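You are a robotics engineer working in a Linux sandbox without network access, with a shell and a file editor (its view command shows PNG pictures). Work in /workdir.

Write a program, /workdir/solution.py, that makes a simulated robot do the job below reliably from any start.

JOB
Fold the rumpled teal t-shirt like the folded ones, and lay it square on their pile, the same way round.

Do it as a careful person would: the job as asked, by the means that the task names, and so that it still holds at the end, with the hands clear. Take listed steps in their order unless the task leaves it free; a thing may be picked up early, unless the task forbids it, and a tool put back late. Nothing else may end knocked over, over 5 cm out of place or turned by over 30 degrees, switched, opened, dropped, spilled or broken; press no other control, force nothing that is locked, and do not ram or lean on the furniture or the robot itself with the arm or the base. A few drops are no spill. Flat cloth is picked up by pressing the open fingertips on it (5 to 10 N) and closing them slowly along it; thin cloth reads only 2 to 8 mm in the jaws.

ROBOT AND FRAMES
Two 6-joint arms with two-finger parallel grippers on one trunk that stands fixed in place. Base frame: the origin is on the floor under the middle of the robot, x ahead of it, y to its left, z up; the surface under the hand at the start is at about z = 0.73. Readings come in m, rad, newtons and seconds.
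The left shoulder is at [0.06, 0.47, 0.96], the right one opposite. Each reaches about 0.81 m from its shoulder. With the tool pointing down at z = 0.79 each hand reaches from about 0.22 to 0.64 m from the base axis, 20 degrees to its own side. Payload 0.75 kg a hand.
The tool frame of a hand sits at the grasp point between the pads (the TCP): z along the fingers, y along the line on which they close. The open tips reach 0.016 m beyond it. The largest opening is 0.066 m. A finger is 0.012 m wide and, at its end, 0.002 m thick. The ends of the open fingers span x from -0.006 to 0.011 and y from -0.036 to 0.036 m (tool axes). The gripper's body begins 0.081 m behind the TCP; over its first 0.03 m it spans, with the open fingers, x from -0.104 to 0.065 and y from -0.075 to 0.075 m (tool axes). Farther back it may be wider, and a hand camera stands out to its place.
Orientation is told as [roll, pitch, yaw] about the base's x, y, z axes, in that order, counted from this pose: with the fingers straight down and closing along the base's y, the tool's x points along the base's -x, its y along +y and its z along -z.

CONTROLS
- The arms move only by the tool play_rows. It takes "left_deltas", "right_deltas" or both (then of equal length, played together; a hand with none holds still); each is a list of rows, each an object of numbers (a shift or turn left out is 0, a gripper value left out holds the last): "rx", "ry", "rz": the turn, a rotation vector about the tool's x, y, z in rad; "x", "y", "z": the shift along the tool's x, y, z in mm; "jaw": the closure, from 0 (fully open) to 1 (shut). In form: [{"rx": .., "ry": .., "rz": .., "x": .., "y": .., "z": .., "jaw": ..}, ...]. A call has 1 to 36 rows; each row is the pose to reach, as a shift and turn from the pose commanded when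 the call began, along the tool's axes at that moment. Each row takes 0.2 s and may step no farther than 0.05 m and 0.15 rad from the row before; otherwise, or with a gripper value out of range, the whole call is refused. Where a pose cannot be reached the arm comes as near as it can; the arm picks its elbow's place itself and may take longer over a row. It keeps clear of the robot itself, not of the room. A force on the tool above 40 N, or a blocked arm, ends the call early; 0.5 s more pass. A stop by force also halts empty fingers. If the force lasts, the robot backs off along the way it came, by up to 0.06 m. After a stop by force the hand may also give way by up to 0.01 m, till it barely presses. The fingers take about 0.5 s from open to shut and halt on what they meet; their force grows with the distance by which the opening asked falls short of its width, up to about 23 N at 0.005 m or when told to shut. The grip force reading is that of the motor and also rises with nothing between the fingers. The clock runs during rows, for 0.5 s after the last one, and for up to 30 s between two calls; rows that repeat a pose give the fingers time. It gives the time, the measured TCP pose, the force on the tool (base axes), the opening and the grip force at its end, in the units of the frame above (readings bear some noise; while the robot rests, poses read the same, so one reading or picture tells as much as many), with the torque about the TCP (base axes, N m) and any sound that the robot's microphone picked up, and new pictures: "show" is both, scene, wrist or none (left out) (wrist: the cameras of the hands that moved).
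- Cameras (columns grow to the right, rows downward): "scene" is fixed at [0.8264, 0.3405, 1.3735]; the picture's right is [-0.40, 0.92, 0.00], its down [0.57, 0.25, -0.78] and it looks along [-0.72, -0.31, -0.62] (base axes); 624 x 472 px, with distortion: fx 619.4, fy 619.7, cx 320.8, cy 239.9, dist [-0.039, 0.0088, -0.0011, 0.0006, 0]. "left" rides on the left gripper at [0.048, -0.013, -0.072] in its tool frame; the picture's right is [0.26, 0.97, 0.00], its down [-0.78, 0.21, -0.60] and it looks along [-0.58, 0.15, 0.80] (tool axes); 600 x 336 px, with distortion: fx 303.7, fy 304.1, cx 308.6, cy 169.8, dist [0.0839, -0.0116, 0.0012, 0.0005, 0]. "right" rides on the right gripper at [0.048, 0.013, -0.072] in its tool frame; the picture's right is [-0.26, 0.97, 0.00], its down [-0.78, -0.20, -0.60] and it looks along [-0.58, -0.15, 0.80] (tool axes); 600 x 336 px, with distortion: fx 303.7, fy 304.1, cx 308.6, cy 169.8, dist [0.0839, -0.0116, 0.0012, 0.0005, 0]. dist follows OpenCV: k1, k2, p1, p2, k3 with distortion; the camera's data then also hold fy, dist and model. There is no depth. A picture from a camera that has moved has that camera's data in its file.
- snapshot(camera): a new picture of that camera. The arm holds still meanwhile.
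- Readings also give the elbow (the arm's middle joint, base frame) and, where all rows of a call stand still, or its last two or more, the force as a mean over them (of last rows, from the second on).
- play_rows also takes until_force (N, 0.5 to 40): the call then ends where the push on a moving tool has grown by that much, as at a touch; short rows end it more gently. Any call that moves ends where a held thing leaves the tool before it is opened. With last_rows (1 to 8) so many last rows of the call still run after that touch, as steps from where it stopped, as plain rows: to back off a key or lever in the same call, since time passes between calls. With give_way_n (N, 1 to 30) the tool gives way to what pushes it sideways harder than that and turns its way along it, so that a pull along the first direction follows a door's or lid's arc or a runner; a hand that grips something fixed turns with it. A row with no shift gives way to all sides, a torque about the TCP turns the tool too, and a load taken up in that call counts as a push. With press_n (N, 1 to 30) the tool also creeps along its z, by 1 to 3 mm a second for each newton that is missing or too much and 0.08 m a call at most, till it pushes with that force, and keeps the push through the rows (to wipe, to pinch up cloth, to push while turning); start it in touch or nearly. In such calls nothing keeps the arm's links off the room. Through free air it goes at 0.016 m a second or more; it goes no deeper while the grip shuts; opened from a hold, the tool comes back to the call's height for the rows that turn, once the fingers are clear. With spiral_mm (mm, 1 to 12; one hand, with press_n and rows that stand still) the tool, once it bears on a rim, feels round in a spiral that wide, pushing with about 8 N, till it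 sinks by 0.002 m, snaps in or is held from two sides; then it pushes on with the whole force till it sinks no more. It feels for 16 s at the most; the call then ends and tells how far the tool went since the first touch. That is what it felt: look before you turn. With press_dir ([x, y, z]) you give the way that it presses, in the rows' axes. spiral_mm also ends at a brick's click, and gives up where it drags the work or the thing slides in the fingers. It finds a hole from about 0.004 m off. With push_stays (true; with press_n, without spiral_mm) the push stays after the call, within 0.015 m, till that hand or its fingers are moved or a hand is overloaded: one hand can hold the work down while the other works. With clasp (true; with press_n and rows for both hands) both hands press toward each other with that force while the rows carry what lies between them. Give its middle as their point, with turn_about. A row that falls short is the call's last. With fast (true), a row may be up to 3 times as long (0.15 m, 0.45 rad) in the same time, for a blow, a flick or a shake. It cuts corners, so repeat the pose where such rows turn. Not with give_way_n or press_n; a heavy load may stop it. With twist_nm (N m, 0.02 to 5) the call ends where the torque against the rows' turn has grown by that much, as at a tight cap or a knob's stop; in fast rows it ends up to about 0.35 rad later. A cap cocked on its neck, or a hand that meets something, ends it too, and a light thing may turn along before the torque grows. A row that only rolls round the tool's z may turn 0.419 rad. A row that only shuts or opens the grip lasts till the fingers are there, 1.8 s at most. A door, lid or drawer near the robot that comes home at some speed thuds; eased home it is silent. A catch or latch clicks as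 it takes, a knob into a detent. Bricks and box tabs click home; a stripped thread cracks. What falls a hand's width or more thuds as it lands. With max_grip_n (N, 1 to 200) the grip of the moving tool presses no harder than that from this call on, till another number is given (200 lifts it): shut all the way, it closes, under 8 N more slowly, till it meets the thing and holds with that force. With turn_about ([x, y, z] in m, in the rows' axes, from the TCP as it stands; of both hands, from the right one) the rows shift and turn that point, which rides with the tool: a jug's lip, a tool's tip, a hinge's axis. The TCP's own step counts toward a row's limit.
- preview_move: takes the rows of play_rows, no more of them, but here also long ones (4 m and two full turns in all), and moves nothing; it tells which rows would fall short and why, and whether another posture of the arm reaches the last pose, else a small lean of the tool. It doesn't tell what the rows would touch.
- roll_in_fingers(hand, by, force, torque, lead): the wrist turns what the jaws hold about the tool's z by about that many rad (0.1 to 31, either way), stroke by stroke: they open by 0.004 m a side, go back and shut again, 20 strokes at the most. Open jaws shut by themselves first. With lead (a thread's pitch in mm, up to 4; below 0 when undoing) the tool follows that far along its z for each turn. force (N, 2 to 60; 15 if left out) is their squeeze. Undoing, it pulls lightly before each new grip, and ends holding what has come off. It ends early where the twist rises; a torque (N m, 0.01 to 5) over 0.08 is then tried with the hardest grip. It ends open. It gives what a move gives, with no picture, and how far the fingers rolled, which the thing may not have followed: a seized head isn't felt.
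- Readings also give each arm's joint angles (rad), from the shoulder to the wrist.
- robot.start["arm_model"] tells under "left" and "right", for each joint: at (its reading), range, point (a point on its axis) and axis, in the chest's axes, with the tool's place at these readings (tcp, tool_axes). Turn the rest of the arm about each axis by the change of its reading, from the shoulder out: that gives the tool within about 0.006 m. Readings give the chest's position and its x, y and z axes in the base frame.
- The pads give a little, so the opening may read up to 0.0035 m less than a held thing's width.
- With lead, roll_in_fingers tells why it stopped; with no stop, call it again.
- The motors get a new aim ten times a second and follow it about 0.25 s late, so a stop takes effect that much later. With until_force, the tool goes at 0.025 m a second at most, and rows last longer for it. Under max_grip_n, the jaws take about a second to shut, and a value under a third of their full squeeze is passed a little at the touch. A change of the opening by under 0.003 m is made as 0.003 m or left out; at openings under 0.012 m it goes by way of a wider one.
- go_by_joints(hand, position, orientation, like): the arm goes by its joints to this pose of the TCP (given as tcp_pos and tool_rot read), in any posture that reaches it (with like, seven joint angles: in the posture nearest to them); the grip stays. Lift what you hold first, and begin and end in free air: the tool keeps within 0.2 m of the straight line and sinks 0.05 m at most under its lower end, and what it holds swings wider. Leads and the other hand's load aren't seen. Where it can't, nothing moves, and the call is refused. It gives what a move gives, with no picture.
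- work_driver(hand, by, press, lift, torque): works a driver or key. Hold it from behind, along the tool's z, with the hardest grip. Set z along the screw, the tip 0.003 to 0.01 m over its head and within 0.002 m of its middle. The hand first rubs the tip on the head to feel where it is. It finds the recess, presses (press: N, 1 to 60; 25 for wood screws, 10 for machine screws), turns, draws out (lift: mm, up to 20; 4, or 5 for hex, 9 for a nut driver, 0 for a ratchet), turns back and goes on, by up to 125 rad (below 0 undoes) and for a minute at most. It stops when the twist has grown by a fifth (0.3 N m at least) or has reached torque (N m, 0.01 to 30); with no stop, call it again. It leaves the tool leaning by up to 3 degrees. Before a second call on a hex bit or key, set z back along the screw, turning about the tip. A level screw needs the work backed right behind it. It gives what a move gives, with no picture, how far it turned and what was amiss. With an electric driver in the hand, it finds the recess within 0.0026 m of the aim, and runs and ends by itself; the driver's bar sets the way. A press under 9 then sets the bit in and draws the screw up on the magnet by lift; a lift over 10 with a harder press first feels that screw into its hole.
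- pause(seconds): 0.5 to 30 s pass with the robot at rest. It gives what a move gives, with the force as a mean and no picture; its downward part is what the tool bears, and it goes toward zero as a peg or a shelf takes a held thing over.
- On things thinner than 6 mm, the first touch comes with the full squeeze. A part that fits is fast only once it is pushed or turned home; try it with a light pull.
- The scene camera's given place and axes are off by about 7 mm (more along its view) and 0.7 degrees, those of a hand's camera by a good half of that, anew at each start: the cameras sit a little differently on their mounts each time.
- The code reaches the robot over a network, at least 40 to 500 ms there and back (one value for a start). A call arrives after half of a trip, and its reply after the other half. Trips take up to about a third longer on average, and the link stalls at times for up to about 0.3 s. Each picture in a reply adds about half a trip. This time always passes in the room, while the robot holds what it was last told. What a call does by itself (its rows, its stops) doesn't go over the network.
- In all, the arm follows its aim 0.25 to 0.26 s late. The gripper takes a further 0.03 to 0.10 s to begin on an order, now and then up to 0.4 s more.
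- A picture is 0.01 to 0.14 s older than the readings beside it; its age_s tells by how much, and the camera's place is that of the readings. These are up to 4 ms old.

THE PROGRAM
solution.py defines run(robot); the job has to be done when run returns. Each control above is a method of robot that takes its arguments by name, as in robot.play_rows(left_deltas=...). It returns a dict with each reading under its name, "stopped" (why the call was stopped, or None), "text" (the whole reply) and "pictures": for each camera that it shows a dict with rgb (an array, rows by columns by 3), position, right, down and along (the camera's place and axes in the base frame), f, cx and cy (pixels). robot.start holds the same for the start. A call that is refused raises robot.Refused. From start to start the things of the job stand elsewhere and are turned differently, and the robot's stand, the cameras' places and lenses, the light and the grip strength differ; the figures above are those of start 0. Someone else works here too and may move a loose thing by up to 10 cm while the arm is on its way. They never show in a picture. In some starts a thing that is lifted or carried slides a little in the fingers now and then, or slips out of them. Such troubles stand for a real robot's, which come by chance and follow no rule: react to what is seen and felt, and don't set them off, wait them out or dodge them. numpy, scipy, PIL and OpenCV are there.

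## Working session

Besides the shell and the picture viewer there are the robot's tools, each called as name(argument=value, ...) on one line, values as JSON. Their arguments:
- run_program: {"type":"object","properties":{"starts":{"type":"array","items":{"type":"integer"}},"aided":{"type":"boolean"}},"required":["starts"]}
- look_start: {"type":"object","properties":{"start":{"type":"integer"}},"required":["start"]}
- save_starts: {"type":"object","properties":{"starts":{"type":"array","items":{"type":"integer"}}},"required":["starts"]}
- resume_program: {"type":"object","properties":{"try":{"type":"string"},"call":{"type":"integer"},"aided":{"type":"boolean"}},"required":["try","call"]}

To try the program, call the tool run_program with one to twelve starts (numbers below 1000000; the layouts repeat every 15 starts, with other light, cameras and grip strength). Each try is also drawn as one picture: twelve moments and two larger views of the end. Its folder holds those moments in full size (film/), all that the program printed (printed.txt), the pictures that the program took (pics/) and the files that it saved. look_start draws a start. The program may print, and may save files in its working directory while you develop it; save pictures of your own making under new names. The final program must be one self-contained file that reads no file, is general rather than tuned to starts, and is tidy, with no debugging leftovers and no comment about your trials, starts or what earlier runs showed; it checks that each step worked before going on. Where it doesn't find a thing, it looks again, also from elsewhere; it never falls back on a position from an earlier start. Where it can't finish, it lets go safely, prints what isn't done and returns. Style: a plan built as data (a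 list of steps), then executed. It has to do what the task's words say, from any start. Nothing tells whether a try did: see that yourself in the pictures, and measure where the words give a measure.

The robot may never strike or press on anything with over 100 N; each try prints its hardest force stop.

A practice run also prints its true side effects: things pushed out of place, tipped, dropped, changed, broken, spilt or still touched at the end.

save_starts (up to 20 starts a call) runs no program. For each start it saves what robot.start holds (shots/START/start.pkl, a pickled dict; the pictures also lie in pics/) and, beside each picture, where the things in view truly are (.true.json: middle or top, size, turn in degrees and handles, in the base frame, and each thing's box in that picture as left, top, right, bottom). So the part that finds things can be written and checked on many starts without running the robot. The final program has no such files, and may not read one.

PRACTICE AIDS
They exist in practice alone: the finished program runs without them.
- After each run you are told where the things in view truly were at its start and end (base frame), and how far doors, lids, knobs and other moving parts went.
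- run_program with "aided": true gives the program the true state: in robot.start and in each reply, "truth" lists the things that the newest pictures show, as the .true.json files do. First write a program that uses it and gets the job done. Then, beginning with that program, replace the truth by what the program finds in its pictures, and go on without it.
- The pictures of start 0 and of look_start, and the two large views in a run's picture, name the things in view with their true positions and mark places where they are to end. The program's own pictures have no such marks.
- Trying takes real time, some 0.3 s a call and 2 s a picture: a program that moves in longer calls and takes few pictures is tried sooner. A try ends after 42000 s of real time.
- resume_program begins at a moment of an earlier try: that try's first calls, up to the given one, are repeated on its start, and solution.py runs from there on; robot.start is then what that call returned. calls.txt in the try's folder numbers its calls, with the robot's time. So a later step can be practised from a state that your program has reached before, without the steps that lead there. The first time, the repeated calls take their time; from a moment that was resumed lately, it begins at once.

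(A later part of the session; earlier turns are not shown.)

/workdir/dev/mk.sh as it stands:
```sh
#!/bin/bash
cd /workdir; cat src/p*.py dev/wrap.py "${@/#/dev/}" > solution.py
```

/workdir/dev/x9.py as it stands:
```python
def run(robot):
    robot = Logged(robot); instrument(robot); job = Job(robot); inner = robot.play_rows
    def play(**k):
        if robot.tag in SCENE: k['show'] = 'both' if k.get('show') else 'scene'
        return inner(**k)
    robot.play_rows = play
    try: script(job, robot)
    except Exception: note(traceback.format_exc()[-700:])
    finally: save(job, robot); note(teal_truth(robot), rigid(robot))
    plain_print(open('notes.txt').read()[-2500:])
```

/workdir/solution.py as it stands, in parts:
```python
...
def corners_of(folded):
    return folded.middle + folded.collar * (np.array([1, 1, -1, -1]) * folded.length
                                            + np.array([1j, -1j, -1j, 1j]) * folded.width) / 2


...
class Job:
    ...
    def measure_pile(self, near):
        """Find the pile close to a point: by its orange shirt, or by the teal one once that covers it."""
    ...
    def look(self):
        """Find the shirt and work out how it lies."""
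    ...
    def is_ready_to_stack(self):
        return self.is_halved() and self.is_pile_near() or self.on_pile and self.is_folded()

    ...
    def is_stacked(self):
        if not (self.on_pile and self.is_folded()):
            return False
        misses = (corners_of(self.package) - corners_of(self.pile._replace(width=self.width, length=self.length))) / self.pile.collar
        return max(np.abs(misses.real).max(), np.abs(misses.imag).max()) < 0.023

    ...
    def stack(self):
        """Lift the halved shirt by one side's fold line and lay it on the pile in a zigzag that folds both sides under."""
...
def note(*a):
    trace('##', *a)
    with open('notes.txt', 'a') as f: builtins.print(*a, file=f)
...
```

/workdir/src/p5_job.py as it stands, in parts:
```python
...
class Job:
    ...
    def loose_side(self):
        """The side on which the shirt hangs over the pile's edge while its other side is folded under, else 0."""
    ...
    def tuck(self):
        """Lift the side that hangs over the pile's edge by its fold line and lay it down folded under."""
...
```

```bash
cd /workdir; cat dev/wrap.py; echo ------; cat dev/y.py; echo ------; cat dev/g1.py dev/g1.sh; echo -----; cat dev/g5.py; ls runs | tail -30
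```

```text
# ==== development wrapper
import os, pickle, time, builtins
np.set_printoptions(precision=3, suppress=True, linewidth=160)
START = int(os.getcwd().split('start')[-1].split('_')[0]) if 'start' in os.getcwd() else 0
T0 = time.time()
def trace(*a):
    with open('trace.txt', 'a') as f: builtins.print(*a, file=f)
class Logged:
    def __init__(s, robot):
        s.r, s.start, s.Refused, s.log, s.tag, s.arms = robot, robot.start, robot.Refused, [dict(robot.start, tag='start')], '', ()
    def play_rows(s, **k):
        o = s.r.play_rows(**k); n = len(k.get('left_deltas') or k.get('right_deltas'))
        s.log.append(dict(o, tag=s.tag, goal={a.name: tuple(a.goal) for a in s.arms}))
        extra = [f'{k}:{v}' for k, v in o.items() if not any(k.endswith(e) for e in ('_tcp_pos','_tool_rot','_force',' force','_moment','_width',' angles','_elbow','z of','position','axes','truth','pictures','text','time_s','goal','tag')) and v is not None]
        trace(f"[{len(s.log)-1}] {s.tag} n={n} t={o.get('time_s')} real={time.time()-T0:.0f}", *[f"{a.name[0]}:{a.goal.position} e={(np.array(o[a.name+'_tcp_pos'])-a.command.position)*1000} F={o[a.name+'_ft_force']} w={o[a.name+'_gripper_width']}" for a in s.arms if a.name+'_deltas' in k], *extra, *[x for x in o.get('pictures') or {}])
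        return o
    def go_by_joints(s, **k):
        o = s.r.go_by_joints(**k); s.log.append(dict(o, tag=s.tag)); h = k['hand']
        trace(f"[{len(s.log)-1}] joints t={o.get('time_s')} e={(np.array(o[h+'_tcp_pos'])-k['position'])*1000}")
        return o
def save(job, robot):
    pickle.dump(robot.log, open('log.pkl', 'wb'))
    pickle.dump(dict(errors=[a.errors for a in job.arms], fingers=[a.fingers for a in job.arms], table=job.table, pile=job.pile and tuple(job.pile), home=job.home and tuple(job.home)), open('state.pkl', 'wb'))
import glob, traceback
def begin(robot):
    robot = Logged(robot); job = Job(robot); robot.arms = job.arms
    return robot, job
def restore(job):
    old = sorted(glob.glob(f'/workdir/runs/*_start{START}/state.pkl'))
    if not old: return False
    S = pickle.load(open(old[0], 'rb')); job.table = S['table']; job.pile = job.home = Folded(*S.get('home', S['pile']))
    for a, e, f in zip(job.arms, S['errors'], S['fingers']): a.errors, a.fingers, a.walls = e, f, far_edges(job.table); a.stay()
    return True
def seen(job):
    c, f, p = job.cloth, job.front, job.package
    s = f'A {c.area:.3f}' + ('' if c.whole else ' part') + (' hem' if job.hem is not None else '')
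    for n, f in (('flat', f), ('half', job.half)):
        if f: s += f' {n} L {f.length:.3f} hw {f.half_width(1):.3f} {f.half_width(-1):.3f} bow {f.bow:.3f} emb {((c.emblem-f.neck)/f.way).imag:.3f} over {((f.cloth.outline-f.neck)/f.way).real.max():.3f}'
    if p: s += f' pkg {p.width:.3f}x{p.length:.3f} out {beyond(p, c.outline).max():.3f}'
    if p and job.on_pile: s += f' off {np.round((p.middle-job.pile.middle)/job.pile.collar, 3)} {np.angle(p.collar/job.pile.collar):.2f}'
    return s
def note(*a):
    trace('##', *a)
    with open('notes.txt', 'a') as f: builtins.print(*a, file=f)
def rigid(robot):
    tr = {x['name']: x for o in robot.log for x in o.get('truth', [])}
    return ' '.join(f"{k.split()[-2 if 'shirt' in k else -1][0]}{tr[k]['centre'][:2]}{tr[k]['yaw']:.0f}" for k in ('linen board', 'folded orange t-shirt') if k in tr)
def teal_truth(robot):
    for o in robot.log[::-1]:
        for t in o.get('truth', []):
            if 'teal' in t['name']: return {k: t[k] for k in ('centre', 'corners', 'top_z', 'neck') if k in t}
------
SCENE = ('stack', 'tuck')
LAY = Drape(None, [(0.3, 0.31), (0.14, 0.15), (0.04, 0.05), (0.0, 0.022)], None)
TUCK = Drape(None, [(0.14, 0.15), (0.04, 0.05), (0.0, 0.022)], None)
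HALFW, SHIFT = 0.09, 0.032
def script(job, robot):
    job.pile_moved = True; job.look(); job.measure_pile(0.395-0.152j); robot.tag = 'stack'
    half, moves, P = job.half, [], job.pile
    side, hand = -1, -1
    pinch = pinches(*half.ends(side * (HALFW + 0.004), WRAP_INSET))[0]
    holds = drape_holds(LAY._replace(span=pinch.span + 0.012), P.middle + P.collar * (-0.009 + 1j * side * (HALFW - 0.026 + SHIFT)), hand * P.collar, side * hand, P.top)
    move = plan_move(job.arms, lifting(pinch, holds[0], 0.25), holds)
    job.perform(move, WRAP_GRIP); job.on_pile = True; job.look()
    robot.tag = 'tuck'
    views = [v for v in LAST]; C = Cloth(views, P.top + 0.012)
    F = Front(C, C.neck(P.collar), P.collar, 0.065); side = 1
    note('front', np.round((F.neck - P.middle) / P.collar, 3), np.round((C.emblem - P.middle) / P.collar, 3), round(F.length, 3), round(np.angle(F.way / P.collar), 2), F.half_width(1), F.half_width(-1))
    mid = ((F.place(0.1) - P.middle) / P.collar).imag
    offset = min(HALFW, 0.057 - side * mid)
    ends = F.ends(side * offset, WRAP_INSET); note('ends', offset, np.round((ends - P.middle) / P.collar, 3))
    pinch = pinches(*ends)[0]._replace(z=P.top)
    holds = drape_holds(TUCK._replace(span=pinch.span + 0.012), P.middle + P.collar * (((pinch.middle - P.middle) / P.collar).real + 1j * side * (offset - 0.026 - 0.004)), hand * P.collar, side * hand, P.top)
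    u = -1j * side * P.collar
    lift = [pinch] + [pinch._replace(middle=pinch.middle + u * a, z=P.top + h) for a, h in ((0.0, 0.04), (0.04, 0.1))]
    move = plan_move(job.arms, lift, holds)
    job.cloth = C
    job.perform(move, Grip(0.052, 0.008, 0.0042)); job.look()
LAST = []
_cv = Job.close_views
def close_views(job, *a, **k):
    v = _cv(job, *a, **k); LAST[:] = v; return v
Job.close_views = close_views
------
# synthetic pipeline through the planner
exec(open('/workdir/dev/f0.py').read())
sys.path.insert(0,'/workdir/dev'); from dry import Fake
def synth(poly,emblem=None,z=0.735):
    c=Cloth.__new__(Cloth); g=CLOTH_GRID; i=(np.array(poly)-g.low)/g.cell
    m=cv2.fillPoly(np.zeros(g.shape,np.uint8),[np.round(np.stack([i.imag,i.real],1)).astype(np.int32)],1)>0
    c.mask=m; c.area=m.sum()*4e-6; c.whole=True; c.middle=g.points[m].mean(); c.depth=g.depth(m); c.outline=evenly(g.place_of(outline_of(m))); c.emblem=emblem; c.z=z
    return c
Cloth.has_moved=lambda s,v:False
def shirt(hem,way,cut=0):
    h=np.array([cut+0.159j,0.29+0.159j,0.27+0.21j,0.34+0.24j,0.395+0.15j,0.43+0.055j,0.42])-cut
    return hem+way*np.r_[h,h.conj()[::-1]]
T=[]
R=[r for r in runs('011') if len(sys.argv)<2 or r[-3:] in sys.argv[1:]]
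for r in R:
    log,arms,views=load(r); S=state(r); V=views(4,5,6)
    f=Fake(globals(),log[0]); job=Job(f); job.table=S['table']; job.pile=job.home=Folded(*S['pile']); job.views_from(OVERVIEWS[-1:])
    for a in job.arms: a.walls=far_edges(job.table)
    job.cloth=Cloth(V,0.75)
    t=Tile(V,0.52-0.08j,0.52,0.73,380,r[-3:]); t.line(ROOM_GRID.place_of(outline_of(job.room()>0)),(255,255,255),True)
    M=[]; P=job.perform
    def perform(move,*a,**k): M.append(move); print('  %.1f'%move.cost,'(%.0fs)'%(time.time()-t0),end=''); P(move._replace(cost=0),*a,**k); job.views_from(OVERVIEWS)
    job.perform=perform; print(r[-3:],'eff %.1f'%job.pinch_effort(*job.cloth.tips(0.024),LOOSE),end='')
    def frame():
        h,p=M[-1].holds[-1],M[-1].holds[-2]; return h.middle,unit(p.middle-h.middle),h.line
    def setf(hem,way,cut=0,col=(0,0,255)):
        p=shirt(hem,way,cut); job.cloth=synth(p,hem+way*(0.284-cut)); t.line(p,col,True); return Front(job.cloth,hem+way*(0.43-cut),way)
    if not job.is_at_hand():
        t0=time.time(); tips=job.cloth.tips(0.024); job.fetch(); a,b=M[-1].holds[0].middle,M[-1].holds[-1].middle; t.line([a,b],(0,255,255)); o=max(tips,key=lambda p:abs(p-a))
        if abs(o-b)>0.44: o=b+0.44*unit(o-b)
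        job.cloth=synth([b,(o+b)/2+0.2j*(o-b),o,(o+b)/2-0.2j*(o-b)])
    t0=time.time(); job.shake_out(); m,a,l=frame(); t.line(m+a*np.array([0.22j,-0.22j,0.25-0.16j,0.25+0.16j]),(0,0,0),True)
    job.hem=m+a*np.array([0.25-0.159j,0.25+0.159j]); job.cloth.emblem=None
    t0=time.time(); job.lay_flat(); m,a,l=frame(); job.front=setf(m,a)
    t0=time.time(); job.halve(); m,a,l=frame(); job.half=setf(m-0.02*a,a,0.2,(0,255,0)); t.dot([flat(tip_of(x,M[-1].holds[-1])) for x in job.arms],(0,255,0))
    st=job.station(); t.line(box(st),(0,128,255),True); t.line([st.middle,st.middle+0.1*st.collar],(0,128,255))
    print('  station',np.round((st.middle-job.home.middle)/job.home.collar,2),np.round(st.middle,2),'clear %.3f'%beyond(st,job.cloth.outline).min(),end='')
    job.pile=st; t0=time.time(); job.stack()
    for arm,col in zip(job.arms,((255,0,0),(0,0,255))): t.dot([flat(tip_of(arm,M[-1].holds[k])) for k in (0,-1)],col)
    h=M[-1].holds[-1]; side=int(np.sign(((h.middle-st.middle)/st.collar).imag)); job.loose_side=lambda: -side
    job.cloth=synth(shirt(st.middle+st.collar*(-0.116+0.033j*side),st.collar,0.2),st.middle+st.collar*(-0.03+0.033j*side)); job.on_pile=True; t0=time.time(); job.tuck()
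    print('  bad',f.bad,'t',round(f.t),flush=True); T.append(t)
sheet(T,4,os.environ.get('OUT','a'))
cd /workdir
(OUT=a python dev/g1.py $1 $2 $3 $4 > /tmp/a.txt 2>&1 &  OUT=b python dev/g1.py $5 $6 $7 $8 > /tmp/b.txt 2>&1; wait); cat /tmp/a.txt /tmp/b.txt | grep -v "^   BAD" | cut -c1-200; python -c "
import cv2,numpy as np
cv2.imwrite('/workdir/viz/a.png',np.vstack([cv2.imread('/workdir/viz/a.png'),cv2.imread('/workdir/viz/b.png')]))"
-----
exec(open('/workdir/dev/g1.py').read().split("T=[]")[0])
T=[]
for r in [r for r in runs('011') if r[-3:] in sys.argv[1:]]:
    log,arms,views=load(r); S=state(r); V=views(4,5,6)
    f=Fake(globals(),log[0]); job=Job(f); job.table=S['table']; job.pile=job.home=Folded(*S['pile'])
    for a in job.arms: a.walls=far_edges(job.table)
    room=job.room(); goals,costs=job.stations; best=np.min(list(costs.values()),0); k=np.argsort(best+25*np.abs(goals.middle-job.pile.middle))[:60]
    print(r[-3:],np.round(job.home.middle,2),[(np.round(goals.middle[i],2),min(costs,key=lambda q:costs[q][i]),round(best[i])) for i in k[:40:4]])
    goals=goals._replace(middle=goals.middle[k]); costs={q:c[k] for q,c in costs.items()}
    mid=ROOM_GRID.points[::4,::4][room[::4,::4]>0]; mid,way=(p.ravel() for p in np.meshgrid(mid,np.exp(1j*np.radians(np.arange(0,360,6)))))
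    c=cramp(room,mid+way*HALVE.outline[:,None]); ok=(c<12)&(mid.real<0.7)&(np.abs(mid.imag)<0.45); mid,way,c=mid[ok],way[ok],c[ok]
    out=mid+way*HALF_OUTLINE[:,None]; cl=np.max([beyond(goals._replace(middle=m),out).min(0) for m in goals.middle],0); ok=cl>0.025; mid,way,c=mid[ok],way[ok],c[ok]
    E=np.concatenate([job.onward(lambda l:mid[i:i+500]+way[i:i+500]*l,goals,costs) for i in range(0,len(mid),500)]); tot=c+E.min(1); o=np.argsort(tot)[:1500]; mid,way,c,E,tot=mid[o],way[o],c[o],E[o],tot[o]
    H=np.min([effort(job.arms,[Hold(0.47+0*mid,TABLE_Z,1j+0*mid,0.29)]+drape_holds(HALVE._replace(span=0.3),mid,way/(-1j*tr),tr),ALOFT)+crossing(Hold(0,0,way/(-1j*tr)))*0 +10*excess(np.abs(np.angle(way/(-1j*tr)/1j))-1.7)*100 for tr in (1,-1)],0) if 0 else None
    H=np.min([effort(job.arms,[Hold(0.47+0*mid,TABLE_Z,1j+0*mid,0.29)]+drape_holds(HALVE._replace(span=0.3),mid,1j*way*tr,tr),ALOFT)+crossing(Hold(0,0,1j*way*tr)) for tr in (1,-1)],0)
    tot=tot+H; shown=[]
    for i in np.argsort(tot):
        if any(abs(np.angle(way[i]/w))<0.5 for w in shown): continue
        shown.append(way[i]); j=E[i].argmin(); print('  ',np.round(mid[i],2),round(np.degrees(np.angle(way[i]))),'cramp %.0f onward %.0f halve %.0f'%(c[i],E[i,j],H[i]),np.round(goals.middle[j],2),{q:round(v[j]) for q,v in costs.items() if v[j]<100})
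        t=Tile(V,0.52-0.08j,0.52,0.73,380,r[-3:]); t.line(shirt(mid[i]-0.02*way[i],way[i],0.2),(0,255,0),True); t.line(box(goals._replace(middle=goals.middle[j])),(0,128,255),True); T.append(t)
        if len(shown)==4: break
    while len(T)%4: T.append(T[0].im*0)
sheet(T,4,os.environ.get('OUT','a'))
018_start107
018_start111
018_start113
018_start115
018_start116
019_start107
019_start110
019_start111
019_start113
019_start114
019_start115
020_start105
020_start107
020_start111
020_start113
020_start115
020_start116
021_start111
022_start111
023_start105
023_start106
023_start107
023_start111
023_start113
023_start115
024_start115
025_start115
026_start115
027_start115
028_start115
```

```bash
cd /workdir; cat src/p2_view.py; cat runs/028_start115/notes.txt; cat runs/023_start115/notes.txt
```

```text
# ---------------------------------------------------------------- pictures

def blur(image, sigma):
    return cv2.GaussianBlur(np.asarray(image, np.float32), (0, 0), sigma)


def morph(mask, operation, radius):
    disc = cv2.getStructuringElement(cv2.MORPH_ELLIPSE, (2 * radius + 1,) * 2)
    return cv2.morphologyEx(mask.astype(np.uint8), operation, disc) > 0


def outline_of(mask):
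    """The pixels round the largest patch of a mask, or None."""
    contours = cv2.findContours(mask.astype(np.uint8), cv2.RETR_EXTERNAL, cv2.CHAIN_APPROX_NONE)[0]
    return max(contours, key=cv2.contourArea) if contours else None


def filled(contour, shape):
    mask = np.zeros(shape, np.uint8)
    return mask > 0 if contour is None else cv2.drawContours(mask, [contour], 0, 1, -1) > 0


class Grid:
    """A regular grid over a horizontal plane: rows run along x, columns along y."""

    def __init__(self, low, high, cell):
        self.low, self.cell = low, cell
        self.points = np.arange(low.real, high.real, cell)[:, None] + 1j * np.arange(low.imag, high.imag, cell)
        self.shape = self.points.shape

    def place_of(self, contour):
        return self.low + self.cell * (contour[:, 0, 1] + 1j * contour[:, 0, 0])

    def sample(self, image, points):
        """The image's values at these points, interpolated."""
        index = (np.asarray(points) - self.low) / self.cell
        row, column = np.clip(index.real, 0, self.shape[0] - 1.001), np.clip(index.imag, 0, self.shape[1] - 1.001)
        i, j, u, v = row.astype(int), column.astype(int), row % 1, column % 1
        return ((1 - u) * ((1 - v) * image[i, j] + v * image[i, j + 1])
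                + u * ((1 - v) * image[i + 1, j] + v * image[i + 1, j + 1]))

    def depth(self, mask):
        """How far each cell lies inside the mask; negative outside."""
        inner, outer = (cv2.distanceTransform(part.astype(np.uint8), cv2.DIST_L2, 5) for part in (mask, ~mask))
        return self.cell * np.where(mask, inner - 0.5, 0.5 - outer)


class View:
    """A hand camera's picture, the kinds of surface in it, and the camera's true place."""

    def __init__(self, arm, picture):
        self.arm, self.rgb = arm, picture["rgb"]
        self.lens = np.array([[picture["f"], 0, picture["cx"]], [0, picture["fy"], picture["cy"]], [0, 0, 1]])
        self.distortion = np.asarray(picture["dist"], float)
        self.read = Pose(np.asarray(picture["position"], float),
                         np.stack([picture["right"], picture["down"], picture["along"]], 1))
        self.mount = Pose(arm.read.axes.T @ (self.read.position - arm.read.position), arm.read.axes.T @ self.read.axes)
        self.slope = arm.error_slope(arm.angles, self.read.position)
        self.twist = self.slope @ arm.errors
        red, green, blue = np.moveaxis(blur(self.rgb, 0.8) + 4, -1, 0)
        redness, blueness = np.log(red / green), np.log(blue / green)
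        self.blueness = blueness
        self.shade = np.log(self.rgb.sum(-1, dtype=np.float32) + 10)
        self.teal = (redness < -0.22) & (blueness < 0.3 * -redness) & (green > 45)
        self.light = (red + green + blue) / np.percentile(red + green + blue, 85)
        self.hidden = morph(morph(~self.teal & (self.light < 0.42), cv2.MORPH_OPEN, 3), cv2.MORPH_DILATE, 4)
        if arm.fingers is not None and arm.width > JAW_SPAN - 0.004:
            self.hidden |= arm.fingers
        self.wood = (blueness < -0.24) & (blueness > -0.8) & (np.abs(redness + 0.6 * blueness) < 0.13)
        self.yellow = (blueness < -0.15) & (redness > -0.22) & (redness < 0.02 - 0.15 * blueness)
        self.orange = (redness > 0.33) & (redness > -1.3 * blueness) & (blueness < -0.05)

    def camera(self):
        return Pose(self.read.position + self.twist[:3], turn(self.twist[3:]) @ self.read.axes)

    def pixels_of(self, ray):
        x, y = (ray[..., k] / np.maximum(ray[..., 2], 1e-3) for k in (0, 1))
        k1, k2, p1, p2, k3 = self.distortion
        r = np.minimum(x * x + y * y, 2.5)
        gain = 1 + r * (k1 + r * (k2 + r * k3))
        bent = np.stack([x * gain + 2 * p1 * x * y + p2 * (r + 2 * x * x),
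                         y * gain + 2 * p2 * x * y + p1 * (r + 2 * y * y)], -1)
        return np.where((r < 2.5)[..., None], bent * self.lens.diagonal()[:2] + self.lens[:2, 2], -9).astype(np.float32)

    def chart(self, grid, z, *images):
        """Where the plane at this height is in sight, then each image as it lies on that plane."""
        pixels = self.pixels_of(self.rays_to(grid.points, z))
        layers = [cv2.remap(np.asarray(image, np.float32), pixels, None, cv2.INTER_LINEAR)
                  for image in (~self.hidden, *images)]
        return [layers[0] > 0.99] + layers[1:]

    def footprint(self, points):
        """The length of table that one pixel covers at these points."""
        origin = self.camera().position
        height = origin[2] - TABLE_Z
        return (np.abs(points - flat(origin)) ** 2 + height ** 2) / (height * self.lens[0, 0])

    def drift(self, points):
        """How these charted points of the table move as the camera shifts and turns."""
        ray = at(points, TABLE_Z) - self.camera().position
        moves = [axis + 0 * ray for axis in np.eye(3)] + [np.cross(axis, ray) for axis in np.eye(3)]
        return np.stack([move[:, :2] - ray[:, :2] * move[:, 2:] / ray[:, 2:] for move in moves], -1)

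    def rays_to(self, points, z=TABLE_Z):
        origin, axes = self.camera()
        return (at(points, z) - origin) @ axes

    def points_of(self, rays):
        origin, axes = self.camera()
        rays = rays @ axes.T
        return flat(origin + rays * (TABLE_Z - origin[2]) / rays[:, 2:])


def mask_fingers(arm, views):
    """The open fingers are what is dark in nearly every picture of a hand's camera."""
    own = [view for view in views if view.arm is arm]
    dark = np.percentile([view.light for view in own], 70, axis=0) < 0.6
    arm.fingers = morph(morph(dark, cv2.MORPH_OPEN, 3), cv2.MORPH_DILATE, 4)
    for view in own:
        view.hidden |= arm.fingers


# ---------------------------------------------------------------- calibration

GRAIN_GRID = Grid(0.14 - 0.6j, 0.955 + 0.455j, 0.002)
PATCH = 24

# Patches of the table in one view: their numbers, the rays to them, and how sharply each is fixed.
Ties = namedtuple("Ties", "view patches rays weights")


def grain(view):
    """The table's fine texture, charted and of even contrast, and where it is known."""
    bare = morph(morph(view.wood, cv2.MORPH_CLOSE, 2), cv2.MORPH_ERODE, 5)
    seen, shade, bare = view.chart(GRAIN_GRID, TABLE_Z, view.shade, bare)
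    known = (seen & (bare > 0.99) & (view.footprint(GRAIN_GRID.points) < 0.005)).astype(np.float32)

    def mean(image, sigma):
        return blur(image * known, sigma) / (blur(known, sigma) + 1e-3)

    detail = mean(shade, 0.8) - mean(shade, 4)
    return np.clip(detail / np.sqrt(mean(detail ** 2, 8) + 1e-6), -2, 2) * known, known


def search_grain(view, pattern, covered):
    """Shift and turn a view on the table to where its grain best fits the pattern."""
    texture, known = grain(view)
    middle = np.argwhere(known).mean(0)
    spectra = [np.fft.rfft2(image) for image in (pattern, covered)]
    fits = []
    for degrees in np.arange(-10.5, 10.6, 1.5):
        warp = cv2.getRotationMatrix2D(tuple(middle[::-1]), degrees, 1)
        match, overlap = (np.roll(np.fft.irfft2(spectrum * np.fft.rfft2(cv2.warpAffine(image, warp, known.shape[::-1])).conj(),
                                                known.shape), (35, 35), (0, 1))[:71, :71]
                          for spectrum, image in zip(spectra, (texture, known)))
        score = match / np.sqrt(np.abs(overlap) + 1000)
        fits.append((score.max(), np.radians(degrees), np.unravel_index(score.argmax(), score.shape)))
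    _, angle, (rows, columns) = max(fits)
    pivot = GRAIN_GRID.low + GRAIN_GRID.cell * complex(*middle)
    shift = (flat(view.camera().position) - pivot) * (np.exp(1j * angle) - 1)
    view.twist = view.twist + np.r_[at(shift + GRAIN_GRID.cell * complex(rows - 35, columns - 35), 0.0), angle * UP]


def tie_grain(view, pattern, covered, scales):
    """Settle a view on the pattern, coarse to fine; None where the two do not agree."""
    for scale in scales:
        texture, known = grain(view)
        texture, wanted = blur(texture, scale), blur(pattern, scale)
        shared = morph(known * covered, cv2.MORPH_ERODE, 2)
        if shared.sum() < 2000:
            return None
        gradient = np.stack(np.gradient((texture + wanted) / 2, GRAIN_GRID.cell), -1)[shared]
        slope = np.einsum("ni,nia->na", gradient, view.drift(GRAIN_GRID.points[shared]))
        misfit = (texture - wanted)[shared]
        trust = 1 / (1 + 2 * misfit ** 2)
        damping = np.diag([3e5] * 3 + [3e4] * 3)
        view.twist = view.twist + 1.5 * np.linalg.solve(slope.T * trust @ slope + damping, slope.T * trust @ misfit)
    if np.corrcoef(texture[shared], wanted[shared])[0, 1] < 0.6:
        return None
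    cells = np.argwhere(shared) // PATCH
    patches, index = np.unique(cells[:, 0] * 100 + cells[:, 1], return_inverse=True)
    weights = np.zeros((len(patches), 2, 2))
    np.add.at(weights, index, gradient[:, :, None] * gradient[:, None, :] * trust[:, None, None] / 30)
    middles = GRAIN_GRID.low + GRAIN_GRID.cell * PATCH * (patches // 100 + 1j * (patches % 100) + 0.5 + 0.5j)
    return Ties(view, patches, view.rays_to(middles), weights)


def fit_errors(arms, ties):
    """Find the errors of the arms with which all views put each patch in the same place.

    Returns the views that agree with the result.
    """
    patches, size = np.unique(np.concatenate([tie.patches for tie in ties])), len(ERROR_SIZES)
    prior = np.diag(np.tile(ERROR_SIZES, len(arms)) ** -2.0)
    trust = np.ones(len(ties))
    for _ in range(20):
        errors = np.concatenate([arm.errors for arm in arms])
        terms, total = [], np.zeros((len(patches), 2, 2)) + np.eye(2)
        mean_place, mean_slope = np.zeros((len(patches), 2)), np.zeros((len(patches), 2, len(errors)))
        for tie, share in zip(ties, trust):
            view, index = tie.view, np.searchsorted(patches, tie.patches)
            view.twist = view.slope @ view.arm.errors
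            points = view.points_of(tie.rays)
            place, slope = at(points, 0.0)[:, :2], np.zeros((len(points), 2, len(errors)))
            first = size * arms.index(view.arm)
            slope[..., first:first + size] = view.drift(points) @ view.slope
            weights = share * (tie.weights + 1e4 * np.eye(2))
            total[index] += weights
            mean_place[index] += np.einsum("nij,nj->ni", weights, place)
            mean_slope[index] += weights @ slope
            terms.append((index, place, slope, weights))
        total -= np.eye(2)
        mean_place, mean_slope = np.linalg.solve(total, mean_place[..., None])[..., 0], np.linalg.solve(total, mean_slope)
        normal, pull, misfits = prior.copy(), prior @ errors, []
        for index, place, slope, weights in terms:
            miss, slope = place - mean_place[index], slope - mean_slope[index]
            normal += np.einsum("nia,nib->ab", slope, weights @ slope)
            pull += np.einsum("nia,nij,nj->a", slope, weights, miss)
            misfits.append(np.sqrt(np.mean(miss ** 2)))
        for arm, part in zip(arms, np.split(errors - np.linalg.solve(normal, pull), len(arms))):
            arm.errors = part
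        trust = 1 / (1 + (np.array(misfits) / max(1.5 * np.median(misfits), 0.001)) ** 2) ** 2
    return [tie.view for tie, misfit in zip(ties, misfits) if misfit < 0.004]


def calibrate(arms, views):
    """Set the arms' errors from overlapping views of the table; returns the views that bear them out."""
    areas = {view: grain(view)[1].sum() for view in views}
    views = sorted((view for view in views if areas[view] > 3000), key=areas.get, reverse=True)
    if len(views) < 4:
        return []
    total, count = grain(views[0])
    ties = {views[0]: None}
    for view in views[1:] * 2:
        if view not in ties:
            view.twist = view.slope @ view.arm.errors
            pattern = total / np.sqrt(np.maximum(count * (count + 1) / 2, 1))
            search_grain(view, pattern, (count > 0).astype(np.float32))
            if tie_grain(view, pattern, count > 0, (2, 1.5, 1.2, 1, 0.7, 0.7)):
                ties[view] = grain(view)
                total, count = total + ties[view][0], count + ties[view][1]
    agreeing = list(ties)
    for _ in range(3):
        charts = {view: grain(view) for view in agreeing}
        total, count = (sum(chart[k] for chart in charts.values()) for k in (0, 1))
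        found = []
        for view in views:
            texture, known = charts.get(view, (0, 0))
            found.append(tie_grain(view, (total - texture) / np.maximum(count - known, 1), count > known, (1.2, 0.8, 0.7)))
        found = [tie for tie in found if tie]
        if len(found) < 4:
            return []
        agreeing = fit_errors(arms, found)
        for view in views:
            view.twist = view.slope @ view.arm.errors
        if len(agreeing) < 4:
            return []
    return agreeing
  [3] 1min A 0.077 hem half L 0.240 hw 0.160 0.170 bow 0.003 emb -0.001 over -0.002
    pile (0.394-0.154j) -6 b[0.401, -0.147]-98 o[0.396, -0.153]-96
    cost 4.4 [0.39+0.13j 0.38-0.25j] [ 87. 174.]
    grip [0.0086, 0.0062]
    held [0.0047, 0.0058]
  [16] 17min A 0.051 pkg 0.219x0.280 out 0.008 off (-0.009+0.019j) 1.64
front (0.117-0.029j) (-0.034-0.033j) 0.234 0.11 0.15 0.078
ends 0.09 [-0.1  +0.039j  0.058+0.055j]
    cost 10.2 [0.38-0.1j  0.38-0.09j] [-180.  174.]
    grip [0.0521, 0.0536]
607, in run
    try: script(job, robot)
         ~~~~~~^^^^^^^^^^^^
  File "solution.py", line 1636, in script
    job.perform(move, Grip(0.052, 0.008, 0.0042)); job.look()
    ~~~~~~~~~~~^^^^^^^^^^^^^^^^^^^^^^^^^^^^^^^^^^
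  File "solution.py", line 1573, in outer
    try: return inner(job, *a, **k)
                ~~~~~^^^^^^^^^^^^^^
  File "solution.py", line 1270, in perform
    self.pinch(move.poses[0], grip)
    ~~~~~~~~~~^^^^^^^^^^^^^^^^^^^^^
  File "solution.py", line 1573, in outer
    try: return inner(job, *a, **k)
                ~~~~~^^^^^^^^^^^^^^
  File "solution.py", line 1235, in pinch
    raise Setback("the shirt has been moved")
<run_path>.Setback: the shirt has been moved

{'centre': [0.382, -0.159, 0.781], 'corners': [[0.287, -0.029, 0.76], [0.279, -0.27, 0.789], [0.492, -0.279, 0.787], [0.409, 0.041, 0.737]], 'top_z': 0.806, 'neck': [0.5, -0.187, 0.781]} b[0.401, -0.147]-98 o[0.396, -0.153]-96
  [3] 0min A 0.028
shake_out
    cost 0.4 [0.42+0.09j 0.31-0.j  ] [100.  90.]
    grip [0.0034, 0.0046]
    span 0.44
    held [0.003, 0.0042]
  [14] 9min A 0.092 hem
lay_flat
    cost 1.3 [0.54+0.02j 0.31-0.02j] [81. 90.]
    grip [0.0026, 0.0023]
    held [0.0024, 0.0019]
  [23] 14min A 0.138 hem flat L 0.438 hw 0.152 0.163 bow 0.001 emb 0.001 over -0.001
halve
    cost 16.2 [0.49-0.02j 0.48+0.2j ] [92.  0.]
    grip [0.0046, 0.0046]
    held [0.0038, 0.0038]
  [32] 20min A 0.076 hem half L 0.238 hw 0.157 0.169 bow 0.003 emb -0.002 over -0.000
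    pile (0.476-0.413j) -3 b[0.484, -0.407]-94 o[0.479, -0.411]-93
    pile (0.449-0.335j) -6 b[0.456, -0.329]-98 o[0.45, -0.334]-96
    pile (0.418-0.248j) -7 b[0.426, -0.242]-99 o[0.421, -0.247]-97
    pile (0.395-0.152j) -7 b[0.401, -0.147]-98 o[0.396, -0.153]-96
  [62] 24min A 0.076 half L 0.240 hw 0.161 0.170 bow 0.002 emb -0.002 over -0.002
    cost 5.1 [0.4 +0.12j 0.38-0.24j] [ 87. 173.]
    grip [0.0054, 0.0047]
    held [0.0038, 0.0046]
  [74] 33min A 0.036 pkg 0.174x0.233 out 0.006 off (-0.011-0.017j) 0.03
stacked False
    pile (0.397-0.152j) -7 b[0.401, -0.147]-98 o[0.396, -0.153]-95
    pile (0.394-0.286j) 0 b[0.402, -0.28]-89 o[0.397, -0.286]-87
    pile (0.421-0.338j) 6 b[0.428, -0.335]-83 o[0.422, -0.339]-81
    pile (0.46-0.406j) 11 b[0.47, -0.403]-79 o[0.463, -0.406]-77
  [104] 40min A 0.036 pkg 0.174x0.230 out 0.003 off (-0.01-0.015j) 0.03
done False
{'centre': [0.452, -0.428, 0.794], 'corners': [[0.335, -0.416, 0.791], [0.364, -0.529, 0.796], [0.576, -0.49, 0.785], [0.532, -0.309, 0.796]], 'top_z': 0.82, 'neck': [0.565, -0.406, 0.784]} b[0.47, -0.403]-79 o[0.463, -0.406]-77
```

```bash
cd /workdir; cat > dev/y.py <<'E'
SCENE = ('stack', 'tuck')
def script(job, robot):
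    job.pile_moved = True; job.look(); job.measure_pile(0.395-0.152j)
    note('ready', job.is_ready_to_stack())
    job.stack(); job.look(); note('loose', job.loose_side())
    job.tuck(); job.look(); note('stacked', job.is_stacked())
    if job.package: note(np.round((corners_of(job.package) - corners_of(job.pile._replace(width=job.width, length=job.length))) / job.pile.collar, 3))
E
bash dev/mk.sh x7.py x9.py y.py; python -m py_compile solution.py && echo ok
```

```text
ok
```

resume_program(try="023_start115", call=62, aided=true)

```text
start 115: the program ran to its end; ended at 308 s after 28 calls; force stops 0; side effects: pile board was pushed out of place; picture: runs/029_start115/film.png
truly, at the start (base frame, m): small teal t-shirt middle [0.431, 0.09, 0.762], its own corners (two of the hem, then the upper outer ends) [[0.356, 0.118, 0.731], [0.426, 0.096, 0.731], [0.436, -0.02, 0.731], [0.412, 0.183, 0.731]], the middle of its top edge [0.498, 0.036, 0.735], 21% lying open; folded orange t-shirt middle [0.479, -0.411, 0.769], turned -93.0 degrees; folded yellow t-shirt middle [0.489, -0.411, 0.748], turned -95.0 degrees; linen board middle [0.484, -0.407, 0.734], turned -94.0 degrees
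truly, at the end (base frame, m): small teal t-shirt middle [0.387, -0.171, 0.79], its own corners (two of the hem, then the upper outer ends) [[0.485, -0.131, 0.787], [0.449, -0.204, 0.784], [0.396, -0.153, 0.78], [0.4, -0.163, 0.787]], the middle of its top edge [0.509, -0.173, 0.779], 30% lying open
  [3] 1min A 0.077 hem half L 0.240 hw 0.160 0.170 bow 0.003 emb -0.000 over -0.002
    pile (0.394-0.154j) -5 b[0.401, -0.147]-98 o[0.396, -0.153]-96
ready False
    cost 6.0 [0.4 +0.13j 0.38-0.25j] [ 87. 174.]
    grip [0.0068, 0.0059]
    held [0.0035, 0.0058]
  [16] 11min A 0.049 pkg 0.215x0.267 out 0.009 off (-0.009+0.01j) 1.61
loose 1
    cost 4.5 [0.39-0.1j  0.39-0.09j] [174. 174.]
    grip [0.0047, 0.005]
    held [0.0037, 0.0048]
  [28] 25min A 0.041 pkg 0.190x0.226 out 0.004 off (0.003-0.02j) 0.00
stacked True
[0.004-0.019j 0.004-0.02j  0.003-0.02j  0.003-0.019j]
{'centre': [0.387, -0.171, 0.79], 'corners': [[0.277, -0.261, 0.779], [0.5, -0.26, 0.788], [0.511, -0.09, 0.795], [0.298, -0.065, 0.79]], 'top_z': 0.813, 'neck': [0.509, -0.173, 0.779]} b[0.401, -0.147]-98 o[0.396, -0.154]-96
```

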